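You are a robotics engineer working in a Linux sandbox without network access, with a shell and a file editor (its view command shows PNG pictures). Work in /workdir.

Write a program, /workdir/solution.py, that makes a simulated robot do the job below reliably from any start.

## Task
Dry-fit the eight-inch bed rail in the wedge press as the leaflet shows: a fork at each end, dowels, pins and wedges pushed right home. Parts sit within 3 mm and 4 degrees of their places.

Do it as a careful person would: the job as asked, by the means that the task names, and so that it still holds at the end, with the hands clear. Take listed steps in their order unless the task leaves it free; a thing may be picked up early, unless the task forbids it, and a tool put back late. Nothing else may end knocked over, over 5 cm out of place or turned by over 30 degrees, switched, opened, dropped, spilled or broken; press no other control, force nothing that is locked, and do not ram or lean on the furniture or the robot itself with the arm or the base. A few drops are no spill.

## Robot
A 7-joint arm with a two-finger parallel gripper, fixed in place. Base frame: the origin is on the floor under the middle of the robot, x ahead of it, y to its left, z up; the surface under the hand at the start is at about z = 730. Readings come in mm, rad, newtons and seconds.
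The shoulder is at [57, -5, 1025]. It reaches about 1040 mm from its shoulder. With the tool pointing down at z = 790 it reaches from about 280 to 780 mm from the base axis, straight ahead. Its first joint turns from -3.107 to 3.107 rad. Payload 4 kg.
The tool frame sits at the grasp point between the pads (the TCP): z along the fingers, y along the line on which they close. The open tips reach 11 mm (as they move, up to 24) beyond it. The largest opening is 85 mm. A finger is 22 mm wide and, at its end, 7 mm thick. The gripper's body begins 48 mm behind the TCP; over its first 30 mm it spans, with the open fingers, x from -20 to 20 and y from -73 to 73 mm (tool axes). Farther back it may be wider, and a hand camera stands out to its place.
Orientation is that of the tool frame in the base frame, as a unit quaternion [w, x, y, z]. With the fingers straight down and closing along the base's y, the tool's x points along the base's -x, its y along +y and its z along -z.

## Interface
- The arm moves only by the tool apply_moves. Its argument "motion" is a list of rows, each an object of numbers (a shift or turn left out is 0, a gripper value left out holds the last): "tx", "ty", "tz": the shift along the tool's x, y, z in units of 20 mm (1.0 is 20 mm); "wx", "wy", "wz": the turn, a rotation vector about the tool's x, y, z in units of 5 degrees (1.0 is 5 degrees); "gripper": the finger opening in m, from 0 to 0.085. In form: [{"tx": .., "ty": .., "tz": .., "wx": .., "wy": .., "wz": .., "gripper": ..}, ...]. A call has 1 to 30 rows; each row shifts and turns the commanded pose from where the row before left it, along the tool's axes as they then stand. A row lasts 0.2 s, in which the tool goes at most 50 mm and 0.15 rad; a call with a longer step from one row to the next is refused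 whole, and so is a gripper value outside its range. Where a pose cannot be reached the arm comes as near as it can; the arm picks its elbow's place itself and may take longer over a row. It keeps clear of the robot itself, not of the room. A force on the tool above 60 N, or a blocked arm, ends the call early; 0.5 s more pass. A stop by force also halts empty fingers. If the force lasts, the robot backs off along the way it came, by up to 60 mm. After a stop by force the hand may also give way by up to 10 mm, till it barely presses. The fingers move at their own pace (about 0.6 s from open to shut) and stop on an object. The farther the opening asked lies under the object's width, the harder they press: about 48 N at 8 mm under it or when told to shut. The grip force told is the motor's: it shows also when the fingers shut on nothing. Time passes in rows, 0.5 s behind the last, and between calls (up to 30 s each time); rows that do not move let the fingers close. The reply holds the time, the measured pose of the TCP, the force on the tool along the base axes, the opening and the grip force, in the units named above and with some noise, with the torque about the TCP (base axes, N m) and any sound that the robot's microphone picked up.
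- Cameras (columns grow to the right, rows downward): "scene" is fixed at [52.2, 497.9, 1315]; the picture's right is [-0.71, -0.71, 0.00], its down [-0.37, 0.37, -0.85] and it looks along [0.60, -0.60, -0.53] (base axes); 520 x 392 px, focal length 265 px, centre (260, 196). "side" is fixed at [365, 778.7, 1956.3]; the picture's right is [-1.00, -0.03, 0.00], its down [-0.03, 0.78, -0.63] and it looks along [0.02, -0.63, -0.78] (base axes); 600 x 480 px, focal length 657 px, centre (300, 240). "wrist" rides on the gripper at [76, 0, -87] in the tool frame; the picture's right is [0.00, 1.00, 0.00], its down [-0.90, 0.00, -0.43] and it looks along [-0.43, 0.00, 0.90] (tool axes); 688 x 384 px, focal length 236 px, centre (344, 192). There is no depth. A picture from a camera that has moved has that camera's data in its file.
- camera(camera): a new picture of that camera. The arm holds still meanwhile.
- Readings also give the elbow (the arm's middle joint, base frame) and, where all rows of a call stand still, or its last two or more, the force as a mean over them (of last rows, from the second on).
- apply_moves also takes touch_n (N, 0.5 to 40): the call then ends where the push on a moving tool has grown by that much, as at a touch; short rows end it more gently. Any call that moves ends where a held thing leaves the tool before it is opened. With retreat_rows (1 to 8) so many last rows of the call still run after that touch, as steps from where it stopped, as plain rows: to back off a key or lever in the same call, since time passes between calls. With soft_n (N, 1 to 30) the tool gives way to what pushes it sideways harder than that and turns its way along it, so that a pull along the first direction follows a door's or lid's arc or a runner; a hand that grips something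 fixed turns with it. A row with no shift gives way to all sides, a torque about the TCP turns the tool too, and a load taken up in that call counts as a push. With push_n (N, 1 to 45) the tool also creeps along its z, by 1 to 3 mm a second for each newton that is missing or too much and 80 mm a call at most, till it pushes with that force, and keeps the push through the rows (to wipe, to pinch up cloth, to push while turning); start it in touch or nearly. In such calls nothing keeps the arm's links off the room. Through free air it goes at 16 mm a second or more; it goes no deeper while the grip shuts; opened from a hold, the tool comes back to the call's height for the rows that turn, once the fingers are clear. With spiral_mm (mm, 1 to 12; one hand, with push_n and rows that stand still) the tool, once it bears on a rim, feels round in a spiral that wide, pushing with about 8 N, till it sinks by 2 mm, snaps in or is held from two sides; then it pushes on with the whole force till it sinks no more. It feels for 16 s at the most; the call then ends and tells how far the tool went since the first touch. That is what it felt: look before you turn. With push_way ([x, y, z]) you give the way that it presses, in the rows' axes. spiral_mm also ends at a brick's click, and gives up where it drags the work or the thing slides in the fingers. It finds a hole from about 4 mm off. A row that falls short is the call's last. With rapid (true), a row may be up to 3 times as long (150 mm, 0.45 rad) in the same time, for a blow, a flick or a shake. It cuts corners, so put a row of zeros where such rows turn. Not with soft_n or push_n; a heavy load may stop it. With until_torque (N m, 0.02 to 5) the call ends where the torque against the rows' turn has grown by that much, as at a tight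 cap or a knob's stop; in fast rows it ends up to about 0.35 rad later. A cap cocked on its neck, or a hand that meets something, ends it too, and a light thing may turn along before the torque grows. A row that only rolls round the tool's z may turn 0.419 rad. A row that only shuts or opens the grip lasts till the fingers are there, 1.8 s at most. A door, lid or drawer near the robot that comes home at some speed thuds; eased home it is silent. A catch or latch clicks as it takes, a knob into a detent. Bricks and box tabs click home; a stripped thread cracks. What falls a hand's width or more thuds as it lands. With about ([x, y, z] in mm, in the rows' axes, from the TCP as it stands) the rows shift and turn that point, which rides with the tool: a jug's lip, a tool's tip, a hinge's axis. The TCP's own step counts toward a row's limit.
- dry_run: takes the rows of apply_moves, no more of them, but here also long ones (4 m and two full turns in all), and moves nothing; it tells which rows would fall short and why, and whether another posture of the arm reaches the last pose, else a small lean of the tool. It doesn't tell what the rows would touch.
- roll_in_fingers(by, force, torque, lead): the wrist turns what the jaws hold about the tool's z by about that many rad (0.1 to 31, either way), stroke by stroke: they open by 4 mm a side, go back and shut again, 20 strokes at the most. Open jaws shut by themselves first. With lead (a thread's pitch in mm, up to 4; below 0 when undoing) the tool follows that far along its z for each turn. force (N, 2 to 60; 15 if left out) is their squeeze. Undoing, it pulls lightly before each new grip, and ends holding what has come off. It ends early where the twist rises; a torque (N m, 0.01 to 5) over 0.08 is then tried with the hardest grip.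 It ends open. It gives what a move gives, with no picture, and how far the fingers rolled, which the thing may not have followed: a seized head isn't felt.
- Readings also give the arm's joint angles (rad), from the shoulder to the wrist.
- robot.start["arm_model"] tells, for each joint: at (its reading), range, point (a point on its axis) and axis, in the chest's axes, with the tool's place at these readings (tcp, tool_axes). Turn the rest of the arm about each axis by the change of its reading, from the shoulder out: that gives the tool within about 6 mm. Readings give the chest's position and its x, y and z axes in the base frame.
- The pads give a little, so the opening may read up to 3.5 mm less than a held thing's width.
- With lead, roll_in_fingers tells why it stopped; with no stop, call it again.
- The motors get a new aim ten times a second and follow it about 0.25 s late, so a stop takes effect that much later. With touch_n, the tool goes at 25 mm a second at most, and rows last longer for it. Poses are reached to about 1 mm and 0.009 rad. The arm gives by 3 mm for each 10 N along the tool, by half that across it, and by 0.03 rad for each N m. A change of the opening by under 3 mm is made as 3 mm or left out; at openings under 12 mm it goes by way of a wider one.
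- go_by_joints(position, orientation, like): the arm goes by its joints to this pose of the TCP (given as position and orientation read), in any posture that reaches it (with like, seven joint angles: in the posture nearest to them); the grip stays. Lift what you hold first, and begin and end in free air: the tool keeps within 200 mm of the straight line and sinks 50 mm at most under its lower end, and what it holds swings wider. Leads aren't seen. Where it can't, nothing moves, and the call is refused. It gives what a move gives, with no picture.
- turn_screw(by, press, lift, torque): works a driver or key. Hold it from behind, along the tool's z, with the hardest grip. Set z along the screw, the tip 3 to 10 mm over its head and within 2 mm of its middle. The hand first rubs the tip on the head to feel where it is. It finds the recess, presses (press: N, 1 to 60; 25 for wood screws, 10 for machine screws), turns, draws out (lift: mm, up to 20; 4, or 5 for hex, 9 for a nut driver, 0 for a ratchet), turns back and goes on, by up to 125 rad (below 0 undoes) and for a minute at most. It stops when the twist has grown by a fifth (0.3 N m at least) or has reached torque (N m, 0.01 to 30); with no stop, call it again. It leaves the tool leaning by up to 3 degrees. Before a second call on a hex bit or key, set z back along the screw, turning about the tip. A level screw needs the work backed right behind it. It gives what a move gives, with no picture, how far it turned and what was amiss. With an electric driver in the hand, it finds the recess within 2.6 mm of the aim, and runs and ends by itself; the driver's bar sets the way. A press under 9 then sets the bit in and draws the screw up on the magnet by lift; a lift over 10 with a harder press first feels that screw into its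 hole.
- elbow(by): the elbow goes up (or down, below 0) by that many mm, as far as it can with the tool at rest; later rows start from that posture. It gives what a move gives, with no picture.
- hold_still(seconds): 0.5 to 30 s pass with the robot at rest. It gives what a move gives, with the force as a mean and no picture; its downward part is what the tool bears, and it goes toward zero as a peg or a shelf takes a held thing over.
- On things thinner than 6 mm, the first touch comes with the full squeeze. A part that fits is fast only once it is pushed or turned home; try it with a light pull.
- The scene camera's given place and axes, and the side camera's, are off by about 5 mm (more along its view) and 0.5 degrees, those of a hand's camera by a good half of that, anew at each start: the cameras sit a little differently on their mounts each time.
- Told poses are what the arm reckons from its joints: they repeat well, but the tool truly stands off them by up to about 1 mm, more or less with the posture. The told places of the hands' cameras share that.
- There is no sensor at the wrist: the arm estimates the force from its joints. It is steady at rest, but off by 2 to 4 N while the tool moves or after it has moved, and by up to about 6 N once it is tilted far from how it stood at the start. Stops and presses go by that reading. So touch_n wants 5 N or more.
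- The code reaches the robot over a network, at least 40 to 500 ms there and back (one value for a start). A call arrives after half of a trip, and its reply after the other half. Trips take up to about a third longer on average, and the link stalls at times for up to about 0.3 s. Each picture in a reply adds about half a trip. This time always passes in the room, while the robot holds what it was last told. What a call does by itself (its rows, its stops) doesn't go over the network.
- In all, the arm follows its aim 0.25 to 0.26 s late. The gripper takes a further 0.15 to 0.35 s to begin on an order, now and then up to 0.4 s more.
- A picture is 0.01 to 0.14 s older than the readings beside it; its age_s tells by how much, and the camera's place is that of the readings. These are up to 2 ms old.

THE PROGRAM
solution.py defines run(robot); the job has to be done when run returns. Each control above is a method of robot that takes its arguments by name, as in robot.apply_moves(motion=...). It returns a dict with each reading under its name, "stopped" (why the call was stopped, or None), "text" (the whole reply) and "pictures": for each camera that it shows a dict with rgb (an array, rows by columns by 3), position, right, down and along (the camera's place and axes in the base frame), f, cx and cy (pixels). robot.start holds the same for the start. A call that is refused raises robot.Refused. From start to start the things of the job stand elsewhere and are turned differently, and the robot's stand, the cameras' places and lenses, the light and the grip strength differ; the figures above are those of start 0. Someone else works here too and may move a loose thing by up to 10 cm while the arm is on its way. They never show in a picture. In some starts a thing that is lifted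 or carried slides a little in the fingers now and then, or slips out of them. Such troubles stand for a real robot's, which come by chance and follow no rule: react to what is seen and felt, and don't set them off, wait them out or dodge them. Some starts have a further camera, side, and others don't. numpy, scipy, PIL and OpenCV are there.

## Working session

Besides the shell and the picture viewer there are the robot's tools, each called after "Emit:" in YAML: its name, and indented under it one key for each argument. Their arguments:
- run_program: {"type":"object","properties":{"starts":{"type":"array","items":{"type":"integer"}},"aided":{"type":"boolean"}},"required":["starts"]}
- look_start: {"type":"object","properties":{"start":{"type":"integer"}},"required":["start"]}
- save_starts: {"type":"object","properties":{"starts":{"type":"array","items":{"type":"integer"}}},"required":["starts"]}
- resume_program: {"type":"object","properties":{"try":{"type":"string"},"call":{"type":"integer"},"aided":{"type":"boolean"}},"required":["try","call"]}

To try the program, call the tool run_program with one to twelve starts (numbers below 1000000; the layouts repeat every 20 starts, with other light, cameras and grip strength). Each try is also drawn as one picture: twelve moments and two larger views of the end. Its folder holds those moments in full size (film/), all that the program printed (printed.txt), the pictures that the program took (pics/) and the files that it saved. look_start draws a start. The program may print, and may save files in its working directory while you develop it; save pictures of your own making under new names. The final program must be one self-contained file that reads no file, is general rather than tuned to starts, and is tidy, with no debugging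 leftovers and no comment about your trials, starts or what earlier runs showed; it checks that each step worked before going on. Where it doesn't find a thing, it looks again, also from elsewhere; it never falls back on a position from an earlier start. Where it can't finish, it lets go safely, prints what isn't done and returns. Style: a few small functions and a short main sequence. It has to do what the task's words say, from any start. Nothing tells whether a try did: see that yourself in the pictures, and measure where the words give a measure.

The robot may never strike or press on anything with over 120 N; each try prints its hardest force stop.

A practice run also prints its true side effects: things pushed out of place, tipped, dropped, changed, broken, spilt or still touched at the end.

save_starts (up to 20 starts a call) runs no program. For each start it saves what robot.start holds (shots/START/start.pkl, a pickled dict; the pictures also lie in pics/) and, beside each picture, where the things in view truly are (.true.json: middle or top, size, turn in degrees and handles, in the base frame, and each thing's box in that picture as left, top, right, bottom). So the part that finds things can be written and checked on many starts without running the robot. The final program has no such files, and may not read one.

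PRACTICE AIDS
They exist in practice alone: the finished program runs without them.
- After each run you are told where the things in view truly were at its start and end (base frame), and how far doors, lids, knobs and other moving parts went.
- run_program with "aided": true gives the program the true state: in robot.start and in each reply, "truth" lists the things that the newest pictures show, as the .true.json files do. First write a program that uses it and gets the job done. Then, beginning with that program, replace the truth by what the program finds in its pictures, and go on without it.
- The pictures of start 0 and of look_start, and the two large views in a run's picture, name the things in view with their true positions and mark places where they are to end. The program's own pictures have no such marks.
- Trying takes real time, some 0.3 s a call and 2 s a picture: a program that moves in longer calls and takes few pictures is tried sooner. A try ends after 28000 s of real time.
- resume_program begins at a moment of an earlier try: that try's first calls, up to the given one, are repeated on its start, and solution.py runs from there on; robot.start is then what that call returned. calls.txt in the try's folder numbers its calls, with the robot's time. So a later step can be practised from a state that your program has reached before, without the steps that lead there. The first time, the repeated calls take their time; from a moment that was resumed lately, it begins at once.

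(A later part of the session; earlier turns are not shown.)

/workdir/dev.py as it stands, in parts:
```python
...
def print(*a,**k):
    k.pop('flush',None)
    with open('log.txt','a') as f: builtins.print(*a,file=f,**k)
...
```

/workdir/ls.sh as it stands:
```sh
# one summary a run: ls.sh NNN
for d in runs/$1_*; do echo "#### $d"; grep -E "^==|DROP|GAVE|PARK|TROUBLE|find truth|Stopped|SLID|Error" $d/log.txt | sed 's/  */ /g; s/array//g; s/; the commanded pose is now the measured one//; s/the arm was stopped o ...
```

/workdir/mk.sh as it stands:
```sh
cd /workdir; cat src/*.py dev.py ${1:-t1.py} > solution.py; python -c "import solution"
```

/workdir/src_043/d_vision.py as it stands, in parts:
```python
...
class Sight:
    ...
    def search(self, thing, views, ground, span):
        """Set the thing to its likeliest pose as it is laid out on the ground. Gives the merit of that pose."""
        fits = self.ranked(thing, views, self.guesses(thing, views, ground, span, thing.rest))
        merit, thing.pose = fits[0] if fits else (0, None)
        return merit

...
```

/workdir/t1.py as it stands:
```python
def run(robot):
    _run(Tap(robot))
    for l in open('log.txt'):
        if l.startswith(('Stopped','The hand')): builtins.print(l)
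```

View /workdir/runs/044_start414/film.png

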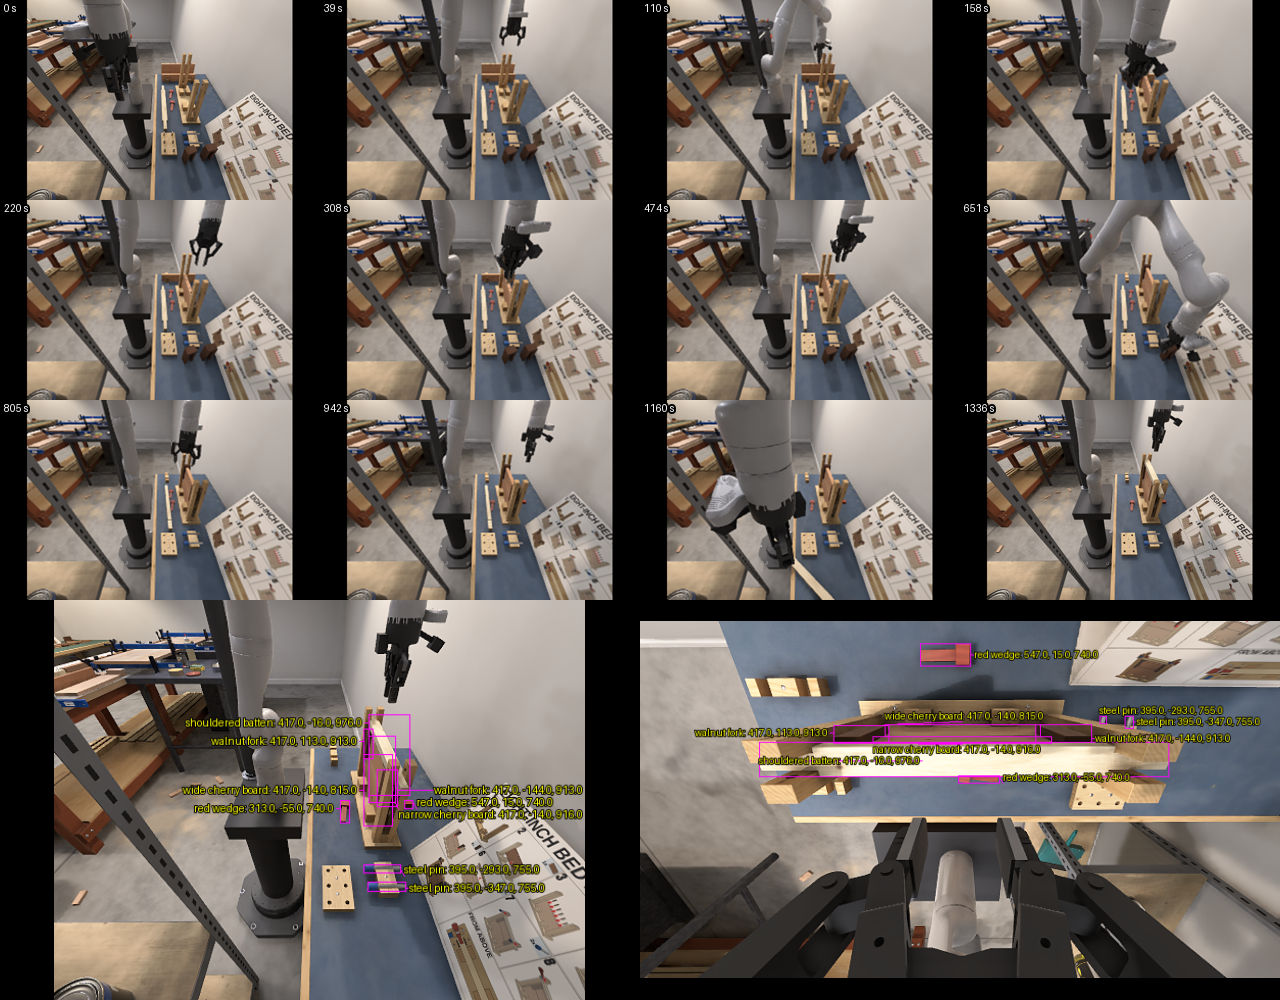

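```bash
cd /workdir && cut -c1-170 runs/044_start414/log.txt | sed 's/array//g; s/  */ /g' | grep -v "wedge\|ELBOW\| ->" | tail -42
```

```text
 in batten [0. 0. 0.] [-0.25 0.19 0.24 0.06 0.13 0.11] [-0.4 2.7 6.1] None
 flat [(0.63, ([-504., 137., 11.])), (0.63, ([-504., 137., 11.])), (0.56, ([-417., 223., 11.]))]
 TRUE off 100 batten [-42.25 42.91 0.46] -45.0 180 [730.0, 752.0]
 TRUE off 103 batten [-42.25 42.91 0.46] -45.0 180 [730.0, 752.0]
 TRUE off 106 batten [-42.25 42.91 0.46] -45.0 180 [730.0, 752.0]
 TRUE off 109 batten [-42.25 42.91 0.46] -45.0 180 [730.0, 752.0]
 find 109 batten 0.66 0.6 [-503.61 136.64 10.91] [ 0. -0. 1.]
 find 109 batten 0.66 0.6 [-503.61 136.64 10.91] [ 0. -0. 1.]
 find 109 batten 0.5 0.45 [-552.08 88.39 10.97] [ 0. -0. 1.]
 find 109 batten 0.5 0.4 [-459.47 180.73 19.26] [0. 1. 0.]
 find 109 batten 0.58 0 [-461.22 180.5 12.48] [-0. 0.89 0.46]
 find truth [(([-461., 179., 12.]), 180)]
 hold batten 2.4 [-45.17 0. -0. ] 46
 TRUE off 115 batten [-42.47 43.02 0.69] -45.0 180 [730.0, 752.0]
 sees 115 batten 0.16 [ 2.55 -0.22 -0.05 -0. 0. 0.12]
 TROUBLE 115 the batten is not where it was 46.4
Trying again: the batten is not where it was.
 flat [(0.84, ([-460., 180., 11.])), (0.59, ([-428., 212., 11.])), (0.56, ([-504., 137., 11.]))]
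 find 152 batten 0.93 0.84 [-460.41 179.64 10.79] [ 0. -0. 1.]
 find 152 batten 0.7 0.59 [-427.53 212.42 10.7 ] [-0. 0. 1.]
 find 152 batten 0.63 0.57 [-503.57 136.57 10.83] [-0. 0. 1.]
 find 152 batten 0.64 0.53 [-417.07 222.85 10.7 ] [ 0. -0. 1.]
 find 152 batten 0.4 0.33 [-495.67 144.34 19.68] [0. 1. 0.]
 find truth [(([-461., 179., 12.]), 180)]
 hold batten 2.8 [-45.11 0. -0. ] 46
 sees 157 batten 0.95 [ 0.19 0.31 -0.07 0. -0. 0.03]
 sees 161 batten 1.07 [-0. 0.35 -0.16 -0. 0. -0.07]
 shut 31.9 73.5 [0.2 1.7 0.4]
 true held 167 batten [ 0.54 -0.38 1.38] tilt 180
 grip 167 batten 4.2 [ 0. -0.12 -3.48 -0. 0.19 -0.01] 31.9
 SLID 167 batten 4.2
 true held 172 batten [0.13 0.15 0.53] tilt 179
 grip 172 batten 2.1 [-0.01 0.18 -1.82 0. 0.05 0.13] 31.9
 true held 174 batten [ 0.65 -0.28 -1.3 ] tilt 179
 grip 174 batten 0.2 [-0. 0.04 0.04 -0. -0. 0.04] 31.9
 mouth [-0.43 -0.7 -0.18 -0.05 -0.15 -0.3 ]
 true held 176 batten [-0.15 -0.37 -0.9 ] tilt 180
 grip 176 batten 0.1 [-0. 0.01 0.07 0. 0. 0.02] 31.9
 in batten [0. 0. 0.] [-0.24 -0.54 -0.32 0.03 0.26 -0.03] [-0.7 1.9 3.8] None
 seated 183 batten 1.08 [-1.02 -0.51 0.04 0.02 0.05 0.01]
== 11 call 183 t=1334.0 cpu=41
== 11 call 183 t=1334.0 cpu=41
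```

```bash
cd /workdir && cp -r src src_044 && sh mk.sh t1.py
```

```text
(no output)
```

Emit:
run_program:
  starts: [424,425,426,427,428,429,430,431,432,433,434,435]
  aided: true

```text
start 424: the program ran to its end; ended at 1093 s after 712 calls; force stops 1, the hardest at 60 N; side effects: none; picture: runs/045_start424/film.png
truly, at the start (base frame, mm): wide cherry board middle [595.0, -35.0, 805.0], turned -45.0 degrees; narrow cherry board middle [544.0, -86.0, 773.0], turned -45.0 degrees; shouldered batten middle [239.0, -193.0, 741.0], turned -132.0 degrees; walnut fork middle [-15.0, -549.0, 782.0], turned -111.0 degrees; steel pin middle [143.0, -487.0, 755.0], turned -135.0 degrees; red wedge middle [340.0, -177.0, 740.0], turned 45.0 degrees; walnut fork middle [36.0, -594.0, 782.0], turned -147.0 degrees; steel pin middle [105.0, -524.0, 755.0], turned -135.0 degrees; red wedge middle [261.0, -263.0, 740.0], turned -130.0 degrees; fluted dowel middle [37.0, -385.0, 756.0], turned -135.0 degrees; fluted dowel middle [6.0, -416.0, 756.0], turned -135.0 degrees; fluted dowel middle [-25.0, -447.0, 756.0], turned -135.0 degrees; fluted dowel middle [68.0, -416.0, 756.0], turned -135.0 degrees; fluted dowel middle [37.0, -447.0, 756.0], turned -135.0 degrees; fluted dowel middle [6.0, -478.0, 756.0], turned -135.0 degrees
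truly, at the end (base frame, mm): wide cherry board middle [356.0, -305.0, 815.0], turned -135.0 degrees; narrow cherry board middle [355.0, -305.0, 916.0], turned -135.0 degrees; shouldered batten middle [355.0, -306.0, 976.0], turned -135.0 degrees; walnut fork middle [446.0, -214.0, 913.0], turned 45.0 degrees; steel pin middle [472.0, -179.0, 1003.0], turned -135.0 degrees; red wedge middle [473.0, -186.0, 997.0], turned 45.0 degrees; walnut fork middle [264.0, -397.0, 913.0], turned -135.0 degrees; steel pin middle [228.0, -423.0, 1003.0], turned -135.0 degrees; red wedge middle [237.0, -425.0, 997.0], turned -135.0 degrees; fluted dowel middle [271.0, -390.0, 881.0], turned 19.0 degrees; fluted dowel middle [305.0, -356.0, 881.0], turned -76.0 degrees; fluted dowel middle [339.0, -322.0, 881.0], turned -135.0 degrees; fluted dowel middle [440.0, -220.0, 881.0], turned -104.0 degrees; fluted dowel middle [406.0, -254.0, 881.0], turned 165.0 degrees; fluted dowel middle [373.0, -288.0, 881.0], turned 46.0 degrees; rail leaflet middle [157.0, -760.0, 863.0], turned -135.0 degrees

start 425: the program ran to its end; ended at 1797 s after 928 calls; force stops 0; side effects: none; picture: runs/045_start425/film.png
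truly, at the start (base frame, mm): wide cherry board middle [665.0, -35.0, 805.0], turned -45.0 degrees; narrow cherry board middle [614.0, -85.0, 773.0], turned -45.0 degrees; shouldered batten middle [260.0, -201.0, 741.0], turned 48.0 degrees; walnut fork middle [87.0, -546.0, 782.0], turned -117.0 degrees; steel pin middle [213.0, -487.0, 755.0], turned -135.0 degrees; red wedge middle [408.0, -157.0, 740.0], turned 38.0 degrees; walnut fork middle [160.0, -616.0, 782.0], turned -124.0 degrees; steel pin middle [176.0, -524.0, 755.0], turned -135.0 degrees; red wedge middle [325.0, -258.0, 740.0], turned -136.0 degrees; fluted dowel middle [108.0, -385.0, 756.0], turned -135.0 degrees; fluted dowel middle [76.0, -416.0, 756.0], turned -135.0 degrees; fluted dowel middle [45.0, -447.0, 756.0], turned -135.0 degrees; fluted dowel middle [108.0, -447.0, 756.0], turned -135.0 degrees; fluted dowel middle [76.0, -478.0, 756.0], turned -135.0 degrees
truly, at the end (base frame, mm): wide cherry board middle [425.0, -306.0, 815.0], turned 45.0 degrees; narrow cherry board middle [425.0, -305.0, 916.0], turned 45.0 degrees; shouldered batten middle [426.0, -306.0, 976.0], turned -135.0 degrees; walnut fork middle [517.0, -213.0, 913.0], turned 45.0 degrees; steel pin middle [543.0, -179.0, 1003.0], turned -135.0 degrees; red wedge middle [544.0, -186.0, 997.0], turned 45.0 degrees; walnut fork middle [334.0, -397.0, 913.0], turned -135.0 degrees; steel pin middle [299.0, -423.0, 1003.0], turned 40.0 degrees; red wedge middle [307.0, -424.0, 997.0], turned -135.0 degrees; fluted dowel middle [442.0, -289.0, 881.0], turned -121.0 degrees; fluted dowel middle [510.0, -221.0, 881.0], turned 134.0 degrees; fluted dowel middle [375.0, -357.0, 881.0], turned -16.0 degrees; rail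 leaflet middle [243.0, -731.0, 863.0], turned -135.0 degrees

start 426: the program ran to its end; ended at 1365 s after 816 calls; force stops 2, the hardest at 60 N; side effects: none; picture: runs/045_start426/film.png
truly, at the start (base frame, mm): wide cherry board middle [495.0, 396.0, 805.0], turned 0.0 degrees; narrow cherry board middle [495.0, 324.0, 773.0], turned 0.0 degrees; shouldered batten middle [319.0, 33.0, 741.0], turned -91.0 degrees; walnut fork middle [365.0, -391.0, 782.0], turned -94.0 degrees; steel pin middle [495.0, -244.0, 755.0], turned -90.0 degrees; red wedge middle [410.0, 22.0, 740.0], turned 91.0 degrees; walnut fork middle [485.0, -386.0, 782.0], turned -72.0 degrees; steel pin middle [495.0, -297.0, 755.0], turned -90.0 degrees; red wedge middle [403.0, -131.0, 740.0], turned -125.0 degrees; fluted dowel middle [348.0, -246.0, 756.0], turned -90.0 degrees; fluted dowel middle [348.0, -290.0, 756.0], turned -90.0 degrees; fluted dowel middle [348.0, -334.0, 756.0], turned -90.0 degrees; fluted dowel middle [392.0, -246.0, 756.0], turned -90.0 degrees; fluted dowel middle [392.0, -290.0, 756.0], turned -90.0 degrees; fluted dowel middle [392.0, -334.0, 756.0], turned -90.0 degrees
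truly, at the end (base frame, mm): wide cherry board middle [517.0, 34.0, 815.0], turned 90.0 degrees; narrow cherry board middle [517.0, 34.0, 916.0], turned 90.0 degrees; shouldered batten middle [518.0, 35.0, 976.0], turned -90.0 degrees; walnut fork middle [517.0, -95.0, 913.0], turned -90.0 degrees; steel pin middle [510.0, 208.0, 1003.0], turned -91.0 degrees; red wedge middle [517.0, -133.0, 997.0], turned -90.0 degrees; walnut fork middle [517.0, 164.0, 913.0], turned 90.0 degrees; steel pin middle [511.0, -138.0, 1003.0], turned -89.0 degrees; red wedge middle [517.0, 203.0, 997.0], turned 90.0 degrees; fluted dowel middle [517.0, -86.0, 881.0], turned 60.0 degrees; fluted dowel middle [517.0, -38.0, 881.0], turned 143.0 degrees; fluted dowel middle [517.0, 10.0, 881.0], turned 90.0 degrees; fluted dowel middle [517.0, 154.0, 881.0], turned -60.0 degrees; fluted dowel middle [517.0, 106.0, 881.0], turned -151.0 degrees; fluted dowel middle [517.0, 58.0, 881.0], turned 90.0 degrees; rail leaflet middle [692.0, -372.0, 863.0], turned -92.0 degrees

start 427: the program ran to its end; ended at 1000 s after 671 calls; force stops 1, the hardest at 60 N; side effects: none; picture: runs/045_start427/film.png
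truly, at the start (base frame, mm): wide cherry board middle [445.0, 346.0, 805.0], turned 0.0 degrees; narrow cherry board middle [445.0, 274.0, 773.0], turned 0.0 degrees; shouldered batten middle [289.0, -13.0, 741.0], turned -86.0 degrees; walnut fork middle [404.0, -446.0, 782.0], turned -108.0 degrees; steel pin middle [445.0, -294.0, 755.0], turned -90.0 degrees; red wedge middle [378.0, 71.0, 740.0], turned 123.0 degrees; walnut fork middle [474.0, -461.0, 782.0], turned -102.0 degrees; steel pin middle [445.0, -347.0, 755.0], turned -90.0 degrees; red wedge middle [360.0, -153.0, 740.0], turned -82.0 degrees; fluted dowel middle [298.0, -296.0, 756.0], turned -90.0 degrees; fluted dowel middle [298.0, -340.0, 756.0], turned -90.0 degrees; fluted dowel middle [298.0, -384.0, 756.0], turned -90.0 degrees; fluted dowel middle [342.0, -296.0, 756.0], turned -90.0 degrees; fluted dowel middle [342.0, -340.0, 756.0], turned -90.0 degrees; fluted dowel middle [342.0, -384.0, 756.0], turned -90.0 degrees
truly, at the end (base frame, mm): wide cherry board middle [467.0, -16.0, 815.0], turned -90.0 degrees; narrow cherry board middle [467.0, -17.0, 916.0], turned -90.0 degrees; shouldered batten middle [467.0, -15.0, 976.0], turned -90.0 degrees; walnut fork middle [467.0, -144.0, 913.0], turned -90.0 degrees; steel pin middle [461.0, 158.0, 1003.0], turned -101.0 degrees; red wedge middle [467.0, 153.0, 997.0], turned 90.0 degrees; walnut fork middle [467.0, 113.0, 913.0], turned 90.0 degrees; steel pin middle [461.0, -188.0, 1003.0], turned -90.0 degrees; red wedge middle [467.0, -183.0, 997.0], turned -90.0 degrees; fluted dowel middle [467.0, -136.0, 881.0], turned 61.0 degrees; fluted dowel middle [467.0, -88.0, 881.0], turned -30.0 degrees; fluted dowel middle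 [467.0, -40.0, 881.0], turned -90.0 degrees; fluted dowel middle [467.0, 104.0, 881.0], turned -60.0 degrees; fluted dowel middle [467.0, 56.0, 881.0], turned -150.0 degrees; fluted dowel middle [467.0, 8.0, 881.0], turned 89.0 degrees; rail leaflet middle [639.0, -445.0, 863.0], turned -90.0 degrees

start 428: the program ran to its end; ended at 845 s after 580 calls; force stops 0; side effects: none; picture: runs/045_start428/film.png
truly, at the start (base frame, mm): wide cherry board middle [545.0, 246.0, 805.0], turned 0.0 degrees; narrow cherry board middle [545.0, 174.0, 773.0], turned 0.0 degrees; shouldered batten middle [381.0, -96.0, 741.0], turned -90.0 degrees; walnut fork middle [447.0, -551.0, 782.0], turned -108.0 degrees; steel pin middle [545.0, -394.0, 755.0], turned -90.0 degrees; red wedge middle [456.0, 62.0, 740.0], turned -101.0 degrees; walnut fork middle [569.0, -538.0, 782.0], turned -118.0 degrees; steel pin middle [545.0, -447.0, 755.0], turned -90.0 degrees; red wedge middle [459.0, -183.0, 740.0], turned -79.0 degrees; fluted dowel middle [398.0, -396.0, 756.0], turned -90.0 degrees; fluted dowel middle [398.0, -440.0, 756.0], turned -90.0 degrees; fluted dowel middle [398.0, -484.0, 756.0], turned -90.0 degrees; fluted dowel middle [442.0, -396.0, 756.0], turned -90.0 degrees; fluted dowel middle [442.0, -440.0, 756.0], turned -90.0 degrees; fluted dowel middle [442.0, -484.0, 756.0], turned -90.0 degrees
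truly, at the end (base frame, mm): wide cherry board middle [567.0, -115.0, 815.0], turned -90.0 degrees; narrow cherry board middle [567.0, -115.0, 916.0], turned -90.0 degrees; shouldered batten middle [567.0, -115.0, 976.0], turned -90.0 degrees; walnut fork middle [567.0, 12.0, 913.0], turned 90.0 degrees; steel pin middle [560.0, 57.0, 1003.0], turned -91.0 degrees; red wedge middle [566.0, 53.0, 997.0], turned 90.0 degrees; walnut fork middle [567.0, -243.0, 913.0], turned -90.0 degrees; steel pin middle [560.0, -288.0, 1003.0], turned 90.0 degrees; red wedge middle [567.0, -283.0, 997.0], turned -90.0 degrees; fluted dowel middle [567.0, -235.0, 881.0], turned 87.0 degrees; fluted dowel middle [567.0, -187.0, 881.0], turned -30.0 degrees; fluted dowel middle [567.0, -139.0, 881.0], turned -49.0 degrees; fluted dowel middle [567.0, 5.0, 881.0], turned -103.0 degrees; fluted dowel middle [567.0, -43.0, 881.0], turned -151.0 degrees; fluted dowel middle [567.0, -91.0, 881.0], turned -89.0 degrees; rail leaflet middle [739.0, -545.0, 863.0], turned -90.0 degrees

start 429: the program ran to its end; ended at 1073 s after 690 calls; force stops 0; side effects: none; picture: runs/045_start429/film.png
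truly, at the start (base frame, mm): wide cherry board middle [595.0, -105.0, 805.0], turned -45.0 degrees; narrow cherry board middle [658.0, -99.0, 765.0], turned -46.0 degrees; shouldered batten middle [252.0, -243.0, 741.0], turned -140.0 degrees; walnut fork middle [60.0, -612.0, 782.0], turned -140.0 degrees; steel pin middle [143.0, -557.0, 755.0], turned -135.0 degrees; red wedge middle [339.0, -251.0, 740.0], turned 43.0 degrees; walnut fork middle [7.0, -641.0, 782.0], turned -158.0 degrees; steel pin middle [105.0, -595.0, 755.0], turned -135.0 degrees; red wedge middle [220.0, -378.0, 740.0], turned -140.0 degrees; fluted dowel middle [37.0, -455.0, 756.0], turned -135.0 degrees; fluted dowel middle [6.0, -486.0, 756.0], turned -135.0 degrees; fluted dowel middle [-25.0, -518.0, 756.0], turned -135.0 degrees; fluted dowel middle [68.0, -486.0, 756.0], turned -135.0 degrees; fluted dowel middle [37.0, -518.0, 756.0], turned -135.0 degrees; fluted dowel middle [6.0, -549.0, 756.0], turned -135.0 degrees
truly, at the end (base frame, mm): wide cherry board middle [355.0, -377.0, 815.0], turned -135.0 degrees; narrow cherry board middle [355.0, -377.0, 916.0], turned -135.0 degrees; shouldered batten middle [354.0, -377.0, 976.0], turned -135.0 degrees; walnut fork middle [446.0, -286.0, 913.0], turned 45.0 degrees; steel pin middle [473.0, -250.0, 1003.0], turned -135.0 degrees; red wedge middle [475.0, -258.0, 997.0], turned 45.0 degrees; walnut fork middle [264.0, -468.0, 913.0], turned -135.0 degrees; steel pin middle [228.0, -494.0, 1003.0], turned -135.0 degrees; red wedge middle [237.0, -495.0, 997.0], turned -135.0 degrees; fluted dowel middle [270.0, -462.0, 881.0], turned 16.0 degrees; fluted dowel middle [304.0, -428.0, 881.0], turned -74.0 degrees;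 fluted dowel middle [338.0, -394.0, 881.0], turned -134.0 degrees; fluted dowel middle [439.0, -292.0, 881.0], turned -103.0 degrees; fluted dowel middle [405.0, -326.0, 881.0], turned 164.0 degrees; fluted dowel middle [371.0, -360.0, 881.0], turned 135.0 degrees; rail leaflet middle [172.0, -802.0, 863.0], turned -135.0 degrees

start 430: the program ran to its end; ended at 850 s after 609 calls; force stops 0; side effects: none; picture: runs/045_start430/film.png
truly, at the start (base frame, mm): wide cherry board middle [395.0, 246.0, 805.0], turned 0.0 degrees; narrow cherry board middle [395.0, 174.0, 773.0], turned 0.0 degrees; shouldered batten middle [254.0, -129.0, 741.0], turned -89.0 degrees; walnut fork middle [314.0, -547.0, 782.0], turned -75.0 degrees; steel pin middle [395.0, -394.0, 755.0], turned -90.0 degrees; red wedge middle [323.0, -63.0, 740.0], turned -115.0 degrees; walnut fork middle [420.0, -541.0, 782.0], turned -84.0 degrees; steel pin middle [395.0, -447.0, 755.0], turned -90.0 degrees; red wedge middle [323.0, -279.0, 740.0], turned 117.0 degrees; fluted dowel middle [248.0, -396.0, 756.0], turned -90.0 degrees; fluted dowel middle [248.0, -440.0, 756.0], turned -90.0 degrees; fluted dowel middle [248.0, -484.0, 756.0], turned -90.0 degrees; fluted dowel middle [292.0, -396.0, 756.0], turned -90.0 degrees; fluted dowel middle [292.0, -440.0, 756.0], turned -90.0 degrees; fluted dowel middle [292.0, -484.0, 756.0], turned -90.0 degrees
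truly, at the end (base frame, mm): wide cherry board middle [417.0, -116.0, 815.0], turned -90.0 degrees; narrow cherry board middle [417.0, -117.0, 916.0], turned -90.0 degrees; shouldered batten middle [417.0, -115.0, 976.0], turned -90.0 degrees; walnut fork middle [417.0, 14.0, 913.0], turned 90.0 degrees; steel pin middle [410.0, 58.0, 1003.0], turned -90.0 degrees; red wedge middle [417.0, 53.0, 997.0], turned 90.0 degrees; walnut fork middle [417.0, -245.0, 913.0], turned -90.0 degrees; steel pin middle [411.0, -288.0, 1003.0], turned -90.0 degrees; red wedge middle [417.0, -283.0, 997.0], turned -90.0 degrees; fluted dowel middle [417.0, -236.0, 881.0], turned 61.0 degrees; fluted dowel middle [417.0, -188.0, 881.0], turned 152.0 degrees; fluted dowel middle [417.0, -140.0, 881.0], turned -90.0 degrees; fluted dowel middle [417.0, 4.0, 881.0], turned -60.0 degrees; fluted dowel middle [417.0, -44.0, 881.0], turned -151.0 degrees; fluted dowel middle [417.0, -92.0, 881.0], turned -90.0 degrees; rail leaflet middle [586.0, -520.0, 863.0], turned -90.0 degrees

start 431: the program ran to its end; ended at 948 s after 602 calls; force stops 1, the hardest at 60 N; side effects: none; picture: runs/045_start431/film.png
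truly, at the start (base frame, mm): wide cherry board middle [445.0, 346.0, 805.0], turned 0.0 degrees; narrow cherry board middle [624.0, 44.0, 765.0], turned 83.0 degrees; shouldered batten middle [276.0, 28.0, 741.0], turned -89.0 degrees; walnut fork middle [366.0, -439.0, 782.0], turned -84.0 degrees; steel pin middle [445.0, -294.0, 755.0], turned -90.0 degrees; red wedge middle [348.0, 143.0, 740.0], turned 117.0 degrees; walnut fork middle [431.0, -414.0, 782.0], turned -94.0 degrees; steel pin middle [445.0, -347.0, 755.0], turned -90.0 degrees; red wedge middle [358.0, -168.0, 740.0], turned -114.0 degrees; fluted dowel middle [298.0, -296.0, 756.0], turned -90.0 degrees; fluted dowel middle [298.0, -340.0, 756.0], turned -90.0 degrees; fluted dowel middle [298.0, -384.0, 756.0], turned -90.0 degrees; fluted dowel middle [342.0, -296.0, 756.0], turned -90.0 degrees; fluted dowel middle [342.0, -340.0, 756.0], turned -90.0 degrees; fluted dowel middle [342.0, -384.0, 756.0], turned -90.0 degrees
truly, at the end (base frame, mm): wide cherry board middle [467.0, -16.0, 815.0], turned -90.0 degrees; narrow cherry board middle [467.0, -16.0, 916.0], turned -90.0 degrees; shouldered batten middle [467.0, -15.0, 976.0], turned 90.0 degrees; walnut fork middle [467.0, -144.0, 913.0], turned -90.0 degrees; steel pin middle [461.0, 157.0, 1003.0], turned -90.0 degrees; red wedge middle [467.0, -183.0, 997.0], turned -90.0 degrees; walnut fork middle [468.0, 114.0, 913.0], turned 90.0 degrees; steel pin middle [460.0, -188.0, 1003.0], turned -90.0 degrees; red wedge middle [467.0, 153.0, 997.0], turned 90.0 degrees; fluted dowel middle [467.0, -136.0, 881.0], turned 61.0 degrees; fluted dowel middle [467.0, -88.0, 881.0], turned -31.0 degrees; fluted dowel middle [467.0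, -40.0, 881.0], turned -90.0 degrees; fluted dowel middle [467.0, 104.0, 881.0], turned -60.0 degrees; fluted dowel middle [467.0, 56.0, 881.0], turned -150.0 degrees; fluted dowel middle [467.0, 8.0, 881.0], turned 60.0 degrees; rail leaflet middle [643.0, -421.0, 863.0], turned -89.0 degrees

start 432: the program ran to its end; ended at 982 s after 696 calls; force stops 1, the hardest at 60 N; side effects: none; picture: runs/045_start432/film.png
truly, at the start (base frame, mm): wide cherry board middle [701.0, -70.0, 805.0], turned -45.0 degrees; narrow cherry board middle [587.0, -400.0, 765.0], turned -127.0 degrees; shouldered batten middle [331.0, -194.0, 741.0], turned -135.0 degrees; walnut fork middle [138.0, -610.0, 782.0], turned -142.0 degrees; steel pin middle [249.0, -522.0, 755.0], turned -135.0 degrees; red wedge middle [418.0, -246.0, 740.0], turned 54.0 degrees; walnut fork middle [189.0, -656.0, 782.0], turned -133.0 degrees; steel pin middle [211.0, -560.0, 755.0], turned -135.0 degrees; red wedge middle [316.0, -334.0, 740.0], turned 24.0 degrees; fluted dowel middle [143.0, -420.0, 756.0], turned -135.0 degrees; fluted dowel middle [112.0, -451.0, 756.0], turned -135.0 degrees; fluted dowel middle [81.0, -482.0, 756.0], turned -135.0 degrees; fluted dowel middle [174.0, -451.0, 756.0], turned -135.0 degrees; fluted dowel middle [143.0, -482.0, 756.0], turned -135.0 degrees; fluted dowel middle [112.0, -513.0, 756.0], turned -135.0 degrees
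truly, at the end (base frame, mm): wide cherry board middle [462.0, -340.0, 815.0], turned 45.0 degrees; narrow cherry board middle [461.0, -341.0, 916.0], turned -135.0 degrees; shouldered batten middle [462.0, -340.0, 976.0], turned -135.0 degrees; walnut fork middle [552.0, -250.0, 913.0], turned 45.0 degrees; steel pin middle [578.0, -214.0, 1003.0], turned 45.0 degrees; red wedge middle [343.0, -460.0, 997.0], turned -135.0 degrees; walnut fork middle [369.0, -433.0, 913.0], turned -135.0 degrees; steel pin middle [334.0, -459.0, 1003.0], turned -135.0 degrees; red wedge middle [579.0, -221.0, 997.0], turned 45.0 degrees; fluted dowel middle [377.0, -425.0, 881.0], turned -15.0 degrees; fluted dowel middle [411.0, -391.0, 881.0], turned -75.0 degrees; fluted dowel middle [479.0, -323.0, 881.0], turned -45.0 degrees; fluted dowel middle [546.0, -255.0, 881.0], turned -105.0 degrees; fluted dowel middle [512.0, -289.0, 881.0], turned 165.0 degrees; fluted dowel middle [445.0, -357.0, 881.0], turned -46.0 degrees; rail leaflet middle [278.0, -766.0, 863.0], turned -135.0 degrees

start 433: the program ran to its end; ended at 1229 s after 744 calls; force stops 1, the hardest at 60 N; side effects: none; picture: runs/045_start433/film.png
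truly, at the start (base frame, mm): wide cherry board middle [445.0, 296.0, 805.0], turned 0.0 degrees; narrow cherry board middle [445.0, 224.0, 773.0], turned 0.0 degrees; shouldered batten middle [304.0, -29.0, 741.0], turned -88.0 degrees; walnut fork middle [433.0, -501.0, 782.0], turned -107.0 degrees; steel pin middle [445.0, -343.0, 755.0], turned -90.0 degrees; red wedge middle [369.0, -131.0, 740.0], turned -74.0 degrees; walnut fork middle [498.0, -449.0, 782.0], turned -14.0 degrees; steel pin middle [445.0, -397.0, 755.0], turned -90.0 degrees; red wedge middle [379.0, -242.0, 740.0], turned 66.0 degrees; fluted dowel middle [298.0, -346.0, 756.0], turned -90.0 degrees; fluted dowel middle [298.0, -390.0, 756.0], turned -90.0 degrees; fluted dowel middle [298.0, -434.0, 756.0], turned -90.0 degrees; fluted dowel middle [342.0, -346.0, 756.0], turned -90.0 degrees; fluted dowel middle [342.0, -390.0, 756.0], turned -90.0 degrees; fluted dowel middle [342.0, -434.0, 756.0], turned -90.0 degrees
truly, at the end (base frame, mm): wide cherry board middle [467.0, -64.0, 815.0], turned -90.0 degrees; narrow cherry board middle [467.0, -64.0, 916.0], turned -90.0 degrees; shouldered batten middle [467.0, -65.0, 976.0], turned -90.0 degrees; walnut fork middle [467.0, -193.0, 913.0], turned -90.0 degrees; steel pin middle [461.0, 108.0, 1003.0], turned -90.0 degrees; red wedge middle [467.0, -233.0, 997.0], turned -90.0 degrees; walnut fork middle [467.0, 63.0, 913.0], turned 90.0 degrees; steel pin middle [460.0, -238.0, 1003.0], turned 90.0 degrees; red wedge middle [468.0, 103.0, 997.0], turned 90.0 degrees; fluted dowel middle [467.0, -184.0, 881.0], turned 61.0 degrees; fluted dowel middle [467.0, -136.0, 881.0], turned -31.0 degrees; fluted dowel middle [467.0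, -88.0, 881.0], turned -90.0 degrees; fluted dowel middle [467.0, 56.0, 881.0], turned -60.0 degrees; fluted dowel middle [467.0, 8.0, 881.0], turned -151.0 degrees; fluted dowel middle [467.0, -40.0, 881.0], turned -90.0 degrees; rail leaflet middle [646.0, -496.0, 863.0], turned -90.0 degrees

start 434: the program ran to its end; ended at 949 s after 636 calls; force stops 0; side effects: none; picture: runs/045_start434/film.png
truly, at the start (base frame, mm): wide cherry board middle [395.0, 346.0, 805.0], turned 0.0 degrees; narrow cherry board middle [395.0, 274.0, 773.0], turned 0.0 degrees; shouldered batten middle [255.0, -39.0, 741.0], turned -90.0 degrees; walnut fork middle [355.0, -417.0, 782.0], turned -69.0 degrees; steel pin middle [395.0, -293.0, 755.0], turned -90.0 degrees; red wedge middle [315.0, 76.0, 740.0], turned 80.0 degrees; walnut fork middle [444.0, -406.0, 782.0], turned -78.0 degrees; steel pin middle [395.0, -347.0, 755.0], turned -90.0 degrees; red wedge middle [314.0, -55.0, 740.0], turned 81.0 degrees; fluted dowel middle [248.0, -296.0, 756.0], turned -90.0 degrees; fluted dowel middle [248.0, -340.0, 756.0], turned -90.0 degrees; fluted dowel middle [248.0, -384.0, 756.0], turned -90.0 degrees; fluted dowel middle [292.0, -296.0, 756.0], turned -90.0 degrees; fluted dowel middle [292.0, -340.0, 756.0], turned -90.0 degrees; fluted dowel middle [292.0, -384.0, 756.0], turned -90.0 degrees
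truly, at the end (base frame, mm): wide cherry board middle [417.0, -15.0, 815.0], turned -90.0 degrees; narrow cherry board middle [417.0, -15.0, 916.0], turned -90.0 degrees; shouldered batten middle [417.0, -15.0, 976.0], turned -90.0 degrees; walnut fork middle [417.0, 114.0, 913.0], turned 90.0 degrees; steel pin middle [410.0, 158.0, 1003.0], turned -90.0 degrees; red wedge middle [418.0, -183.0, 997.0], turned -90.0 degrees; walnut fork middle [417.0, -145.0, 913.0], turned -90.0 degrees; steel pin middle [411.0, -188.0, 1003.0], turned -90.0 degrees; red wedge middle [417.0, 153.0, 997.0], turned 90.0 degrees; fluted dowel middle [417.0, -135.0, 881.0], turned 61.0 degrees; fluted dowel middle [417.0, -87.0, 881.0], turned -175.0 degrees; fluted dowel middle [417.0, -39.0, 881.0], turned -90.0 degrees; fluted dowel middle [417.0, 105.0, 881.0], turned -60.0 degrees; fluted dowel middle [417.0, 57.0, 881.0], turned 174.0 degrees; fluted dowel middle [417.0, 9.0, 881.0], turned -1.0 degrees; rail leaflet middle [591.0, -435.0, 863.0], turned -91.0 degrees

start 435: the program ran to its end; ended at 1110 s after 671 calls; force stops 0; side effects: none; picture: runs/045_start435/film.png
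truly, at the start (base frame, mm): wide cherry board middle [395.0, 296.0, 805.0], turned 0.0 degrees; narrow cherry board middle [395.0, 224.0, 773.0], turned 0.0 degrees; shouldered batten middle [229.0, -53.0, 741.0], turned -87.0 degrees; walnut fork middle [380.0, -471.0, 782.0], turned -129.0 degrees; steel pin middle [395.0, -344.0, 755.0], turned -90.0 degrees; red wedge middle [317.0, -19.0, 740.0], turned -55.0 degrees; walnut fork middle [451.0, -497.0, 782.0], turned -101.0 degrees; steel pin middle [395.0, -397.0, 755.0], turned -90.0 degrees; red wedge middle [313.0, -209.0, 740.0], turned 100.0 degrees; fluted dowel middle [248.0, -346.0, 756.0], turned -90.0 degrees; fluted dowel middle [248.0, -390.0, 756.0], turned -90.0 degrees; fluted dowel middle [248.0, -434.0, 756.0], turned -90.0 degrees; fluted dowel middle [292.0, -346.0, 756.0], turned -90.0 degrees; fluted dowel middle [292.0, -390.0, 756.0], turned -90.0 degrees; fluted dowel middle [292.0, -434.0, 756.0], turned -90.0 degrees
truly, at the end (base frame, mm): wide cherry board middle [417.0, -66.0, 815.0], turned -90.0 degrees; narrow cherry board middle [417.0, -66.0, 916.0], turned -90.0 degrees; shouldered batten middle [417.0, -65.0, 976.0], turned -90.0 degrees; walnut fork middle [417.0, 63.0, 913.0], turned 90.0 degrees; steel pin middle [410.0, 107.0, 1003.0], turned -90.0 degrees; red wedge middle [418.0, -233.0, 997.0], turned -90.0 degrees; walnut fork middle [417.0, -194.0, 913.0], turned -90.0 degrees; steel pin middle [410.0, -238.0, 1003.0], turned -90.0 degrees; red wedge middle [417.0, 103.0, 997.0], turned 90.0 degrees; fluted dowel middle [417.0, -186.0, 881.0], turned 60.0 degrees; fluted dowel middle [417.0, -138.0, 881.0], turned 151.0 degrees; fluted dowel middle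 [417.0, -90.0, 881.0], turned -90.0 degrees; fluted dowel middle [417.0, 54.0, 881.0], turned -60.0 degrees; fluted dowel middle [417.0, 6.0, 881.0], turned -150.0 degrees; fluted dowel middle [417.0, -42.0, 881.0], turned -89.0 degrees; rail leaflet middle [595.0, -528.0, 863.0], turned -90.0 degrees
```

```bash
cd /workdir && sh ls.sh 045 | grep -v "SLID"
```

```text
#### runs/045_start424
[14] PARK wedge [ 1.15 150. -0. ] [-0. 0. 1.]
[14] find truth [(([-20., 149., 10.]), 0)]
#### runs/045_start425
[1] TROUBLE 110  row 8: the held thing left the tool 0.0
[1] find truth [(([-189., 77., 5.]), 90)]
[6] PARK dowel [-135.56 -145.55 4.66] [-1. -0. -0.]
[6] find truth [(([-121., -130., 5.]), 90)]
[6] PARK dowel [ 180. -170. -0.2] [-0. -0. 1.]
[6] TROUBLE 464 the dowel met something on its way 9.3
[6] TROUBLE 466  row 7: the held thing left the tool 0.0
[6] find truth [(([ 156., -221., 5.]), 90)]
[6] PARK dowel [ 158. -170. 4.65] [-1. -0. -0.]
[6] find truth [(([ 178., -170., 5.]), 90)]
[6] PARK dowel [ 130. -170. -0.2] [-0. -0. 1.]
[6] find truth []
#### runs/045_start426
[3] TROUBLE 170 the dowel is not where it was 24.2
[3] find truth [(([-325., 170., 26.]), 0)]
#### runs/045_start427
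[14] PARK wedge [-98.85 150. 0.04] [ 0. -0. 1.]
[14] find truth [(([-120., 149., 10.]), 0)]
#### runs/045_start428
#### runs/045_start429
[14] PARK wedge [-48.85 150. -0.01] [-0. 0. 1.]
[14] find truth [(([-69., 150., 11.]), 0)]
#### runs/045_start430
#### runs/045_start431
#### runs/045_start432
[13] TROUBLE 521 the wedge is not where it was 46.4
[13] find truth [(([115., 92., 10.]), 0)]
[14] PARK wedge [ 58.85 150. 0.03] [0. 0. 1.]
[14] find truth [(([ 80., 149., 10.]), 0)]
#### runs/045_start433
[13] PARK wedge [ 15.04 164.96 -0.01] [-0. 0. 1.]
[13] find truth [(([ 35., 156., 10.]), 0)]
[14] PARK wedge [ 1.15 150. -0. ] [-0. -0. 1.]
[14] find truth [(([-20., 149., 10.]), 0)]
#### runs/045_start434
[14] PARK wedge [-141.15 150. -0. ] [-0. 0. 1.]
[14] find truth [(([-120., 149., 10.]), 0)]
#### runs/045_start435
[14] PARK wedge [-98.85 150. 0.01] [ 0. -0. 1.]
[14] find truth [(([-119., 158., 10.]), 0)]
```

```bash
cd /workdir && cut -c1-150 runs/045_start425/log.txt | sed 's/array//g; s/  */ /g' | grep -v "ELBOW\| ->\|press \|TRUE off" | awk '/^== 6 /{p=1} /^== 7 /{p=0} p' | head -120; grep -B8 -A3 TROUBLE runs/045_start426/log.txt | cut -c1-150
```

```text
== 6 call 368 t=694.6 cpu=91
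 PARK dowel [-135.56 -145.55 4.66] [-1. -0. -0.]
 hold dowel 48.2 [-222.5 -0. -0. ] 22
 sees 377 dowel 0.75 [ 0.01 0.1 0.17 -0.42 -0. -0. ]
 sees 380 dowel 0.89 [-0. 0.13 -0.13 0.58 0. 0. ]
 shut 9.3 68.0 [0.3 0. 1. ]
 true held 386 dowel [-0.32 -0.61 0.16] tilt 90
 grip 386 dowel 0.2 [-0. 0.19 -0. 0. -0. 0.01] 9.3
 true held 399 dowel [-0.92 -1.05 0.37] tilt 90
 grip 399 dowel 0.1 [ 0. 0.07 0.01 0. -0. -0. ] 9.3
 true held 401 dowel [-0.57 -0.77 0.2 ] tilt 90
 grip 401 dowel 0.0 [-0. 0.01 -0.01 0. -0. -0. ] 9.3
 mouth [ 0.02 0.52 -0.31 0.1 -0.1 -0.07]
 in dowel [0. 0. 0.] [-0.11 -0.1 0.27 -0.12 0.13 -0.15] [ 0.6 -0.1 3. ] stopped in row 9: th
 flat [(0.83, ([-120., -130., 5.])), (0.82, ([-120., -130., 5.])), (0.8, ([-121., -130., 5.]))]
 find 445 dowel 0.94 0.92 [-120.69 -129.78 4.96] [-1. 0. 0.]
 find 445 dowel 0.94 0.92 [-120.69 -129.78 4.96] [-1. 0. 0.]
 find 445 dowel 0.94 0.92 [-120.69 -129.78 4.96] [-1. -0. -0.]
 find truth [(([-121., -130., 5.]), 90)]
 PARK dowel [ 180. -170. -0.2] [-0. -0. 1.]
 hold dowel 59.5 [-90.01 30. -0. ] 22
 sees 450 dowel 0.87 [ 0.01 -0.33 0.45 0.04 -0. -0. ]
 sees 452 dowel 0.94 [-0.02 -0.21 -0.27 -0.22 0. -0. ]
 shut 9.3 67.6 [2.1 1.6 1.7]
 true held 458 dowel [0.24 0.67 0.6 ] tilt 90
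 grip 458 dowel 0.1 [-0. 0.05 0.03 0. 0. -0. ] 9.3
 true held 463 dowel [ 0.39 -0.17 0.63] tilt 180
 grip 463 dowel 0.0 [ 0. 0. -0.04 -0. 0. -0. ] 9.3
 TROUBLE 464 the dowel met something on its way 9.3
Trying again: the dowel met something on its way.
 TROUBLE 466 the arm was stopped on its way: stopped in row 7: the held thing left the tool; the commanded pose is now the measured one 0.0
Trying again: the arm was stopped on its way: stopped in row 7: the held thing left the tool; the commanded pose is now the measured one.
 flat [(0.76, ([ 158., -220., 4.])), (0.76, ([ 158., -220., 5.])), (0.75, ([ 158., -220., 5.]))]
 find 504 dowel 0.88 0.83 [ 157.69 -220.25 5.15] [-1. -0. -0.]
 find 504 dowel 0.89 0.84 [ 157.69 -220.25 5.15] [-1. 0. 0.]
 find 504 dowel 0.88 0.83 [ 157.69 -220.25 5.15] [-1. -0. -0.]
 find truth [(([ 156., -221., 5.]), 90)]
 PARK dowel [ 158. -170. 4.65] [-1. -0. -0.]
 hold dowel 45.2 [104.97 -0. -0. ] 22
 sees 513 dowel 0.82 [ 0.01 -0.15 0.08 -0.39 0. 0. ]
 sees 515 dowel 0.93 [-0. 0.57 -0.04 0.46 0. 0. ]
 shut 9.3 67.1 [0.3 0.6 0.4]
 true held 521 dowel [-1.37 -0.76 0.31] tilt 90
 grip 521 dowel 0.1 [-0. 0.09 -0.03 0. 0. -0. ] 9.3
 true held 525 dowel [-1.5 -0.35 0.44] tilt 90
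 grip 525 dowel 0.0 [ 0. 0. 0.01 0. -0. 0. ] 9.3
 true held 527 dowel [-1.53 -0.36 0.72] tilt 90
 grip 527 dowel 0.0 [ 0. -0.01 0. -0. 0. 0. ] 9.3
 mouth [-0.16 0.19 -0.35 0.04 0.25 -0.16]
 in dowel [0. 0. 0.] [-0.11 -0.26 0.68 0.1 0.1 -0.06] [-1.5 1.3 6.3] None
 flat [(0.92, ([ 179., -169., 5.])), (0.91, ([ 179., -169., 4.])), (0.91, ([ 179., -169., 4.]))]
 find 566 dowel 0.98 0.96 [ 178.91 -169.18 5.1 ] [-1. 0. -0.]
 find 566 dowel 0.98 0.96 [ 178.91 -169.18 5.1 ] [-1. -0. 0.]
 find 566 dowel 0.98 0.96 [ 178.91 -169.18 5.1 ] [-1. -0. 0.]
 find 566 dowel 0.98 0.96 [ 178.91 -169.18 5.1 ] [-1. 0. -0.]
 find truth [(([ 178., -170., 5.]), 90)]
 PARK dowel [ 130. -170. -0.2] [-0. -0. 1.]
 hold dowel 38.9 [-134.87 -45. -0. ] 22
 sees 570 dowel 0.84 [ 0. -0.31 0.76 -0.34 -0. 0. ]
 sees 572 dowel 0.69 [-0.02 0.02 1.82 0.23 -0. 0. ]
 shut 9.3 67.4 [-1.6 -0.1 0.9]
 true held 578 dowel [-0.48 0.11 2.11] tilt 90
 grip 578 dowel 0.1 [-0. 0.12 -0.05 0. -0. 0.01] 9.3
 true held 583 dowel [0.03 0.45 2.28] tilt 179
 grip 583 dowel 0.1 [ 0. -0.07 -0.02 0. 0. 0. ] 9.3
 true held 585 dowel [-0.27 -0.23 1.79] tilt 179
 grip 585 dowel 0.0 [ 0. -0.04 -0.01 0. 0. 0. ] 9.3
 mouth [-0.08 -0.02 -0.65 -0.04 -0.12 0.05]
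 in dowel [0. 0. 0.] [-0.28 -0.11 2.55 -0.19 0.09 -0.06] [1.5 1.5 0.9] stopped in row 9: th
 flat [(0.76, ([ 130., -170., 23.])), (0.23, ([296., -46., 5.])), (0.2, ([ 298., -111., 5.]))]
 find 629 dowel 0.87 0.84 [ 130.21 -169.86 22.64] [-0. 0. 1.]
 find truth []
 hold dowel 6.3 [-25.82 -0. -0. ] 24
 sees 634 dowel 0.62 [ 0.07 0.07 0. 0. -0. -0.23]
 sees 636 dowel 0.84 [-0.05 -0.21 0.01 0. -0. 1.04]
 shut 9.3 67.5 [0.9 0.8 1.3]
 true held 642 dowel [ 0.74 0.68 -0.45] tilt 180
 grip 642 dowel 0.0 [-0. 0.03 -0.02 0. -0. 0. ] 9.3
 true held 646 dowel [ 0.18 0.02 -0. ] tilt 180
 grip 646 dowel 0.1 [-0. 0.05 -0.01 0. -0. -0. ] 9.3
 true held 648 dowel [ 0.05 0.61 -0.55] tilt 180
 grip 648 dowel 0.0 [ 0. 0.04 0.02 0. 0. -0. ] 9.3
 mouth [-0.06 0.23 -0.32 -0.01 -0.05 0.08]
 in dowel [0. 0. 0.] [-0.11 -0.24 11.58 0.1 -0.09 0.08] [ 0.2 1.3 -3.4] stopped in row 1: th
  press 6.6/10 True [-1.58 -0.42 -5.79  0.25 -0.37 -0.05] [-2.4   1.7  -9.71]
  press 5.8/15 True [-1.01 -0.62 -4.81  0.02  0.2   0.06] [ -3.27   0.5  -14.14]
  press 0.2/11 True [-0.19  0.18  0.56 -0.22  0.29  0.18] [ -2.85   0.1  -11.04]
  press -0.0/15 True [ 0.11  0.28  0.9   0.35 -0.45  0.1 ] [ -3.64  -0.7  -14.35]
  press 0.2/20 True [ 0.52 -0.92  0.89  0.07  0.12 -0.11] [ -4.4    1.1  -19.53]
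== 3 call 164 t=292.2 cpu=50
  hold dowel 9.5 [30.04 -0.   -0.  ] 24
   sees 170 dowel 0.32 [-1.68  2.55  0.    0.   -0.    0.  ]
  TROUBLE 170 the dowel is not where it was 24.2
Trying again: the dowel is not where it was.
   TRUE off 175 dowel [-0.96 44.35  0.17] -90.0 0 [734.0, 778.0]
   TRUE off 178 dowel [-0.96 44.35  0.17] -90.0 0 [734.0, 778.0]
```

```bash
cd /workdir && python - <<'E'
import glob,re,collections
N=collections.Counter(); S=collections.defaultdict(list); runs=0
K={0:'wide',7:'narrow',8:'fork',9:'fork',10:'batten',11:'pin',12:'pin',13:'wedge',14:'wedge'}
for f in sorted(glob.glob('runs/*/log.txt')):
    t=open(f).read()
    if 'DROP' in t or int(f[5:8])<20: continue
    k=None
    for l in t.split('\n'):
        m=re.match(r'== (\d+) ',l)
        if m: k=int(m[1]); N[K.get(k,'dowel')]+=k<15
        if l.startswith('  TROUBLE') and re.search('left the tool|slipped out',l) and k is not None:
            S[K.get(k,'dowel')].append(f[5:17].replace('_start','_')+('' if f'== {k+1} ' in t else '*'))
for k in N: print(k,N[k],len(S[k]),S[k])
E
```

```text
wide 42 3 ['035_202*', '035_202*', '043_414*']
dowel 239 5 ['035_203*', '037_208', '043_420', '045_425', '045_425']
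narrow 39 1 ['035_216']
fork 78 0 []
batten 38 1 ['037_217']
pin 78 0 []
wedge 76 0 []
```

```bash
cd /workdir && python - <<'E'
import glob,re,collections
for f in sorted(glob.glob('runs/*/log.txt')):
    t=open(f).read()
    if int(f[5:8])<30: continue
    out=[]; shut=0; n=0
    for l in t.split('\n'):
        if l.startswith('  shut'): n=0
        m=re.match(r'   grip (\d+) (\D+) ([\d.]+) \[(.*)\]',l)
        if m:
            n+=1
            if float(m[3])>2.5: v=[float(x) for x in m[4].split()]; out.append(f'{m[2][:4]}#{n}:{v[2]:.0f}/{v[4]:.0f}')
        if l.startswith('  TROUBLE') and re.search('left the tool|slipped out',l): out.append(f'OUT#{n}')
    if out: print(f[5:17],*out)
E
```

```text
031_start161 narr#2:-7/0
031_start167 narr#2:-6/0
031_start168 narr#2:-7/-1
033_start186 wide#2:-5/-0 wide#6:0/5 narr#2:-2/-0
033_start189 narr#2:-6/-1 OUT#0 pin#1:-1/-1
033_start191 wide#2:-6/-0 fork#3:-1/0
035_start202 wide#1:-21/-0 wide#2:-9/0 OUT#5 OUT#5
035_start203 OUT#1
035_start209 fork#2:-4/-0 wedg#2:1/-2 wedg#2:-1/3
035_start213 wedg#2:-1/2
035_start215 narr#2:-5/-0 pin#1:0/-2
035_start216 OUT#1 batt#2:-4/0 wedg#3:-3/-1
036_start203 OUT#9
037_start202 wide#1:-3/0 wide#7:-0/1 narr#2:-5/1 fork#2:-6/1 wedg#2:-2/2
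037_start208 OUT#0
037_start217 fork#2:-3/0 OUT#0 pin#1:-2/1 wedg#2:2/0
040_start101 OUT#1 wedg#1:1/0 wedg#1:0/-2
040_start105 OUT#1 wedg#1:1/1 wedg#1:1/0
041_start112 pin#10:3/-2
043_start412 fork#2:-5/0
043_start414 wide#2:-4/-0 wide#3:-24/-0 OUT#1
043_start420 OUT#1
043_start423 wide#2:-3/0 fork#2:-7/1
044_start414 batt#1:-5/0 batt#2:-2/-0 batt#1:-3/0
045_start425 OUT#1 OUT#2 fork#2:-4/-0 fork#1:-4/0 fork#2:-5/0 batt#2:-4/0
045_start432 wedg#1:-0/2
045_start433 wide#7:0/-1
045_start435 wedg#1:1/-2
```

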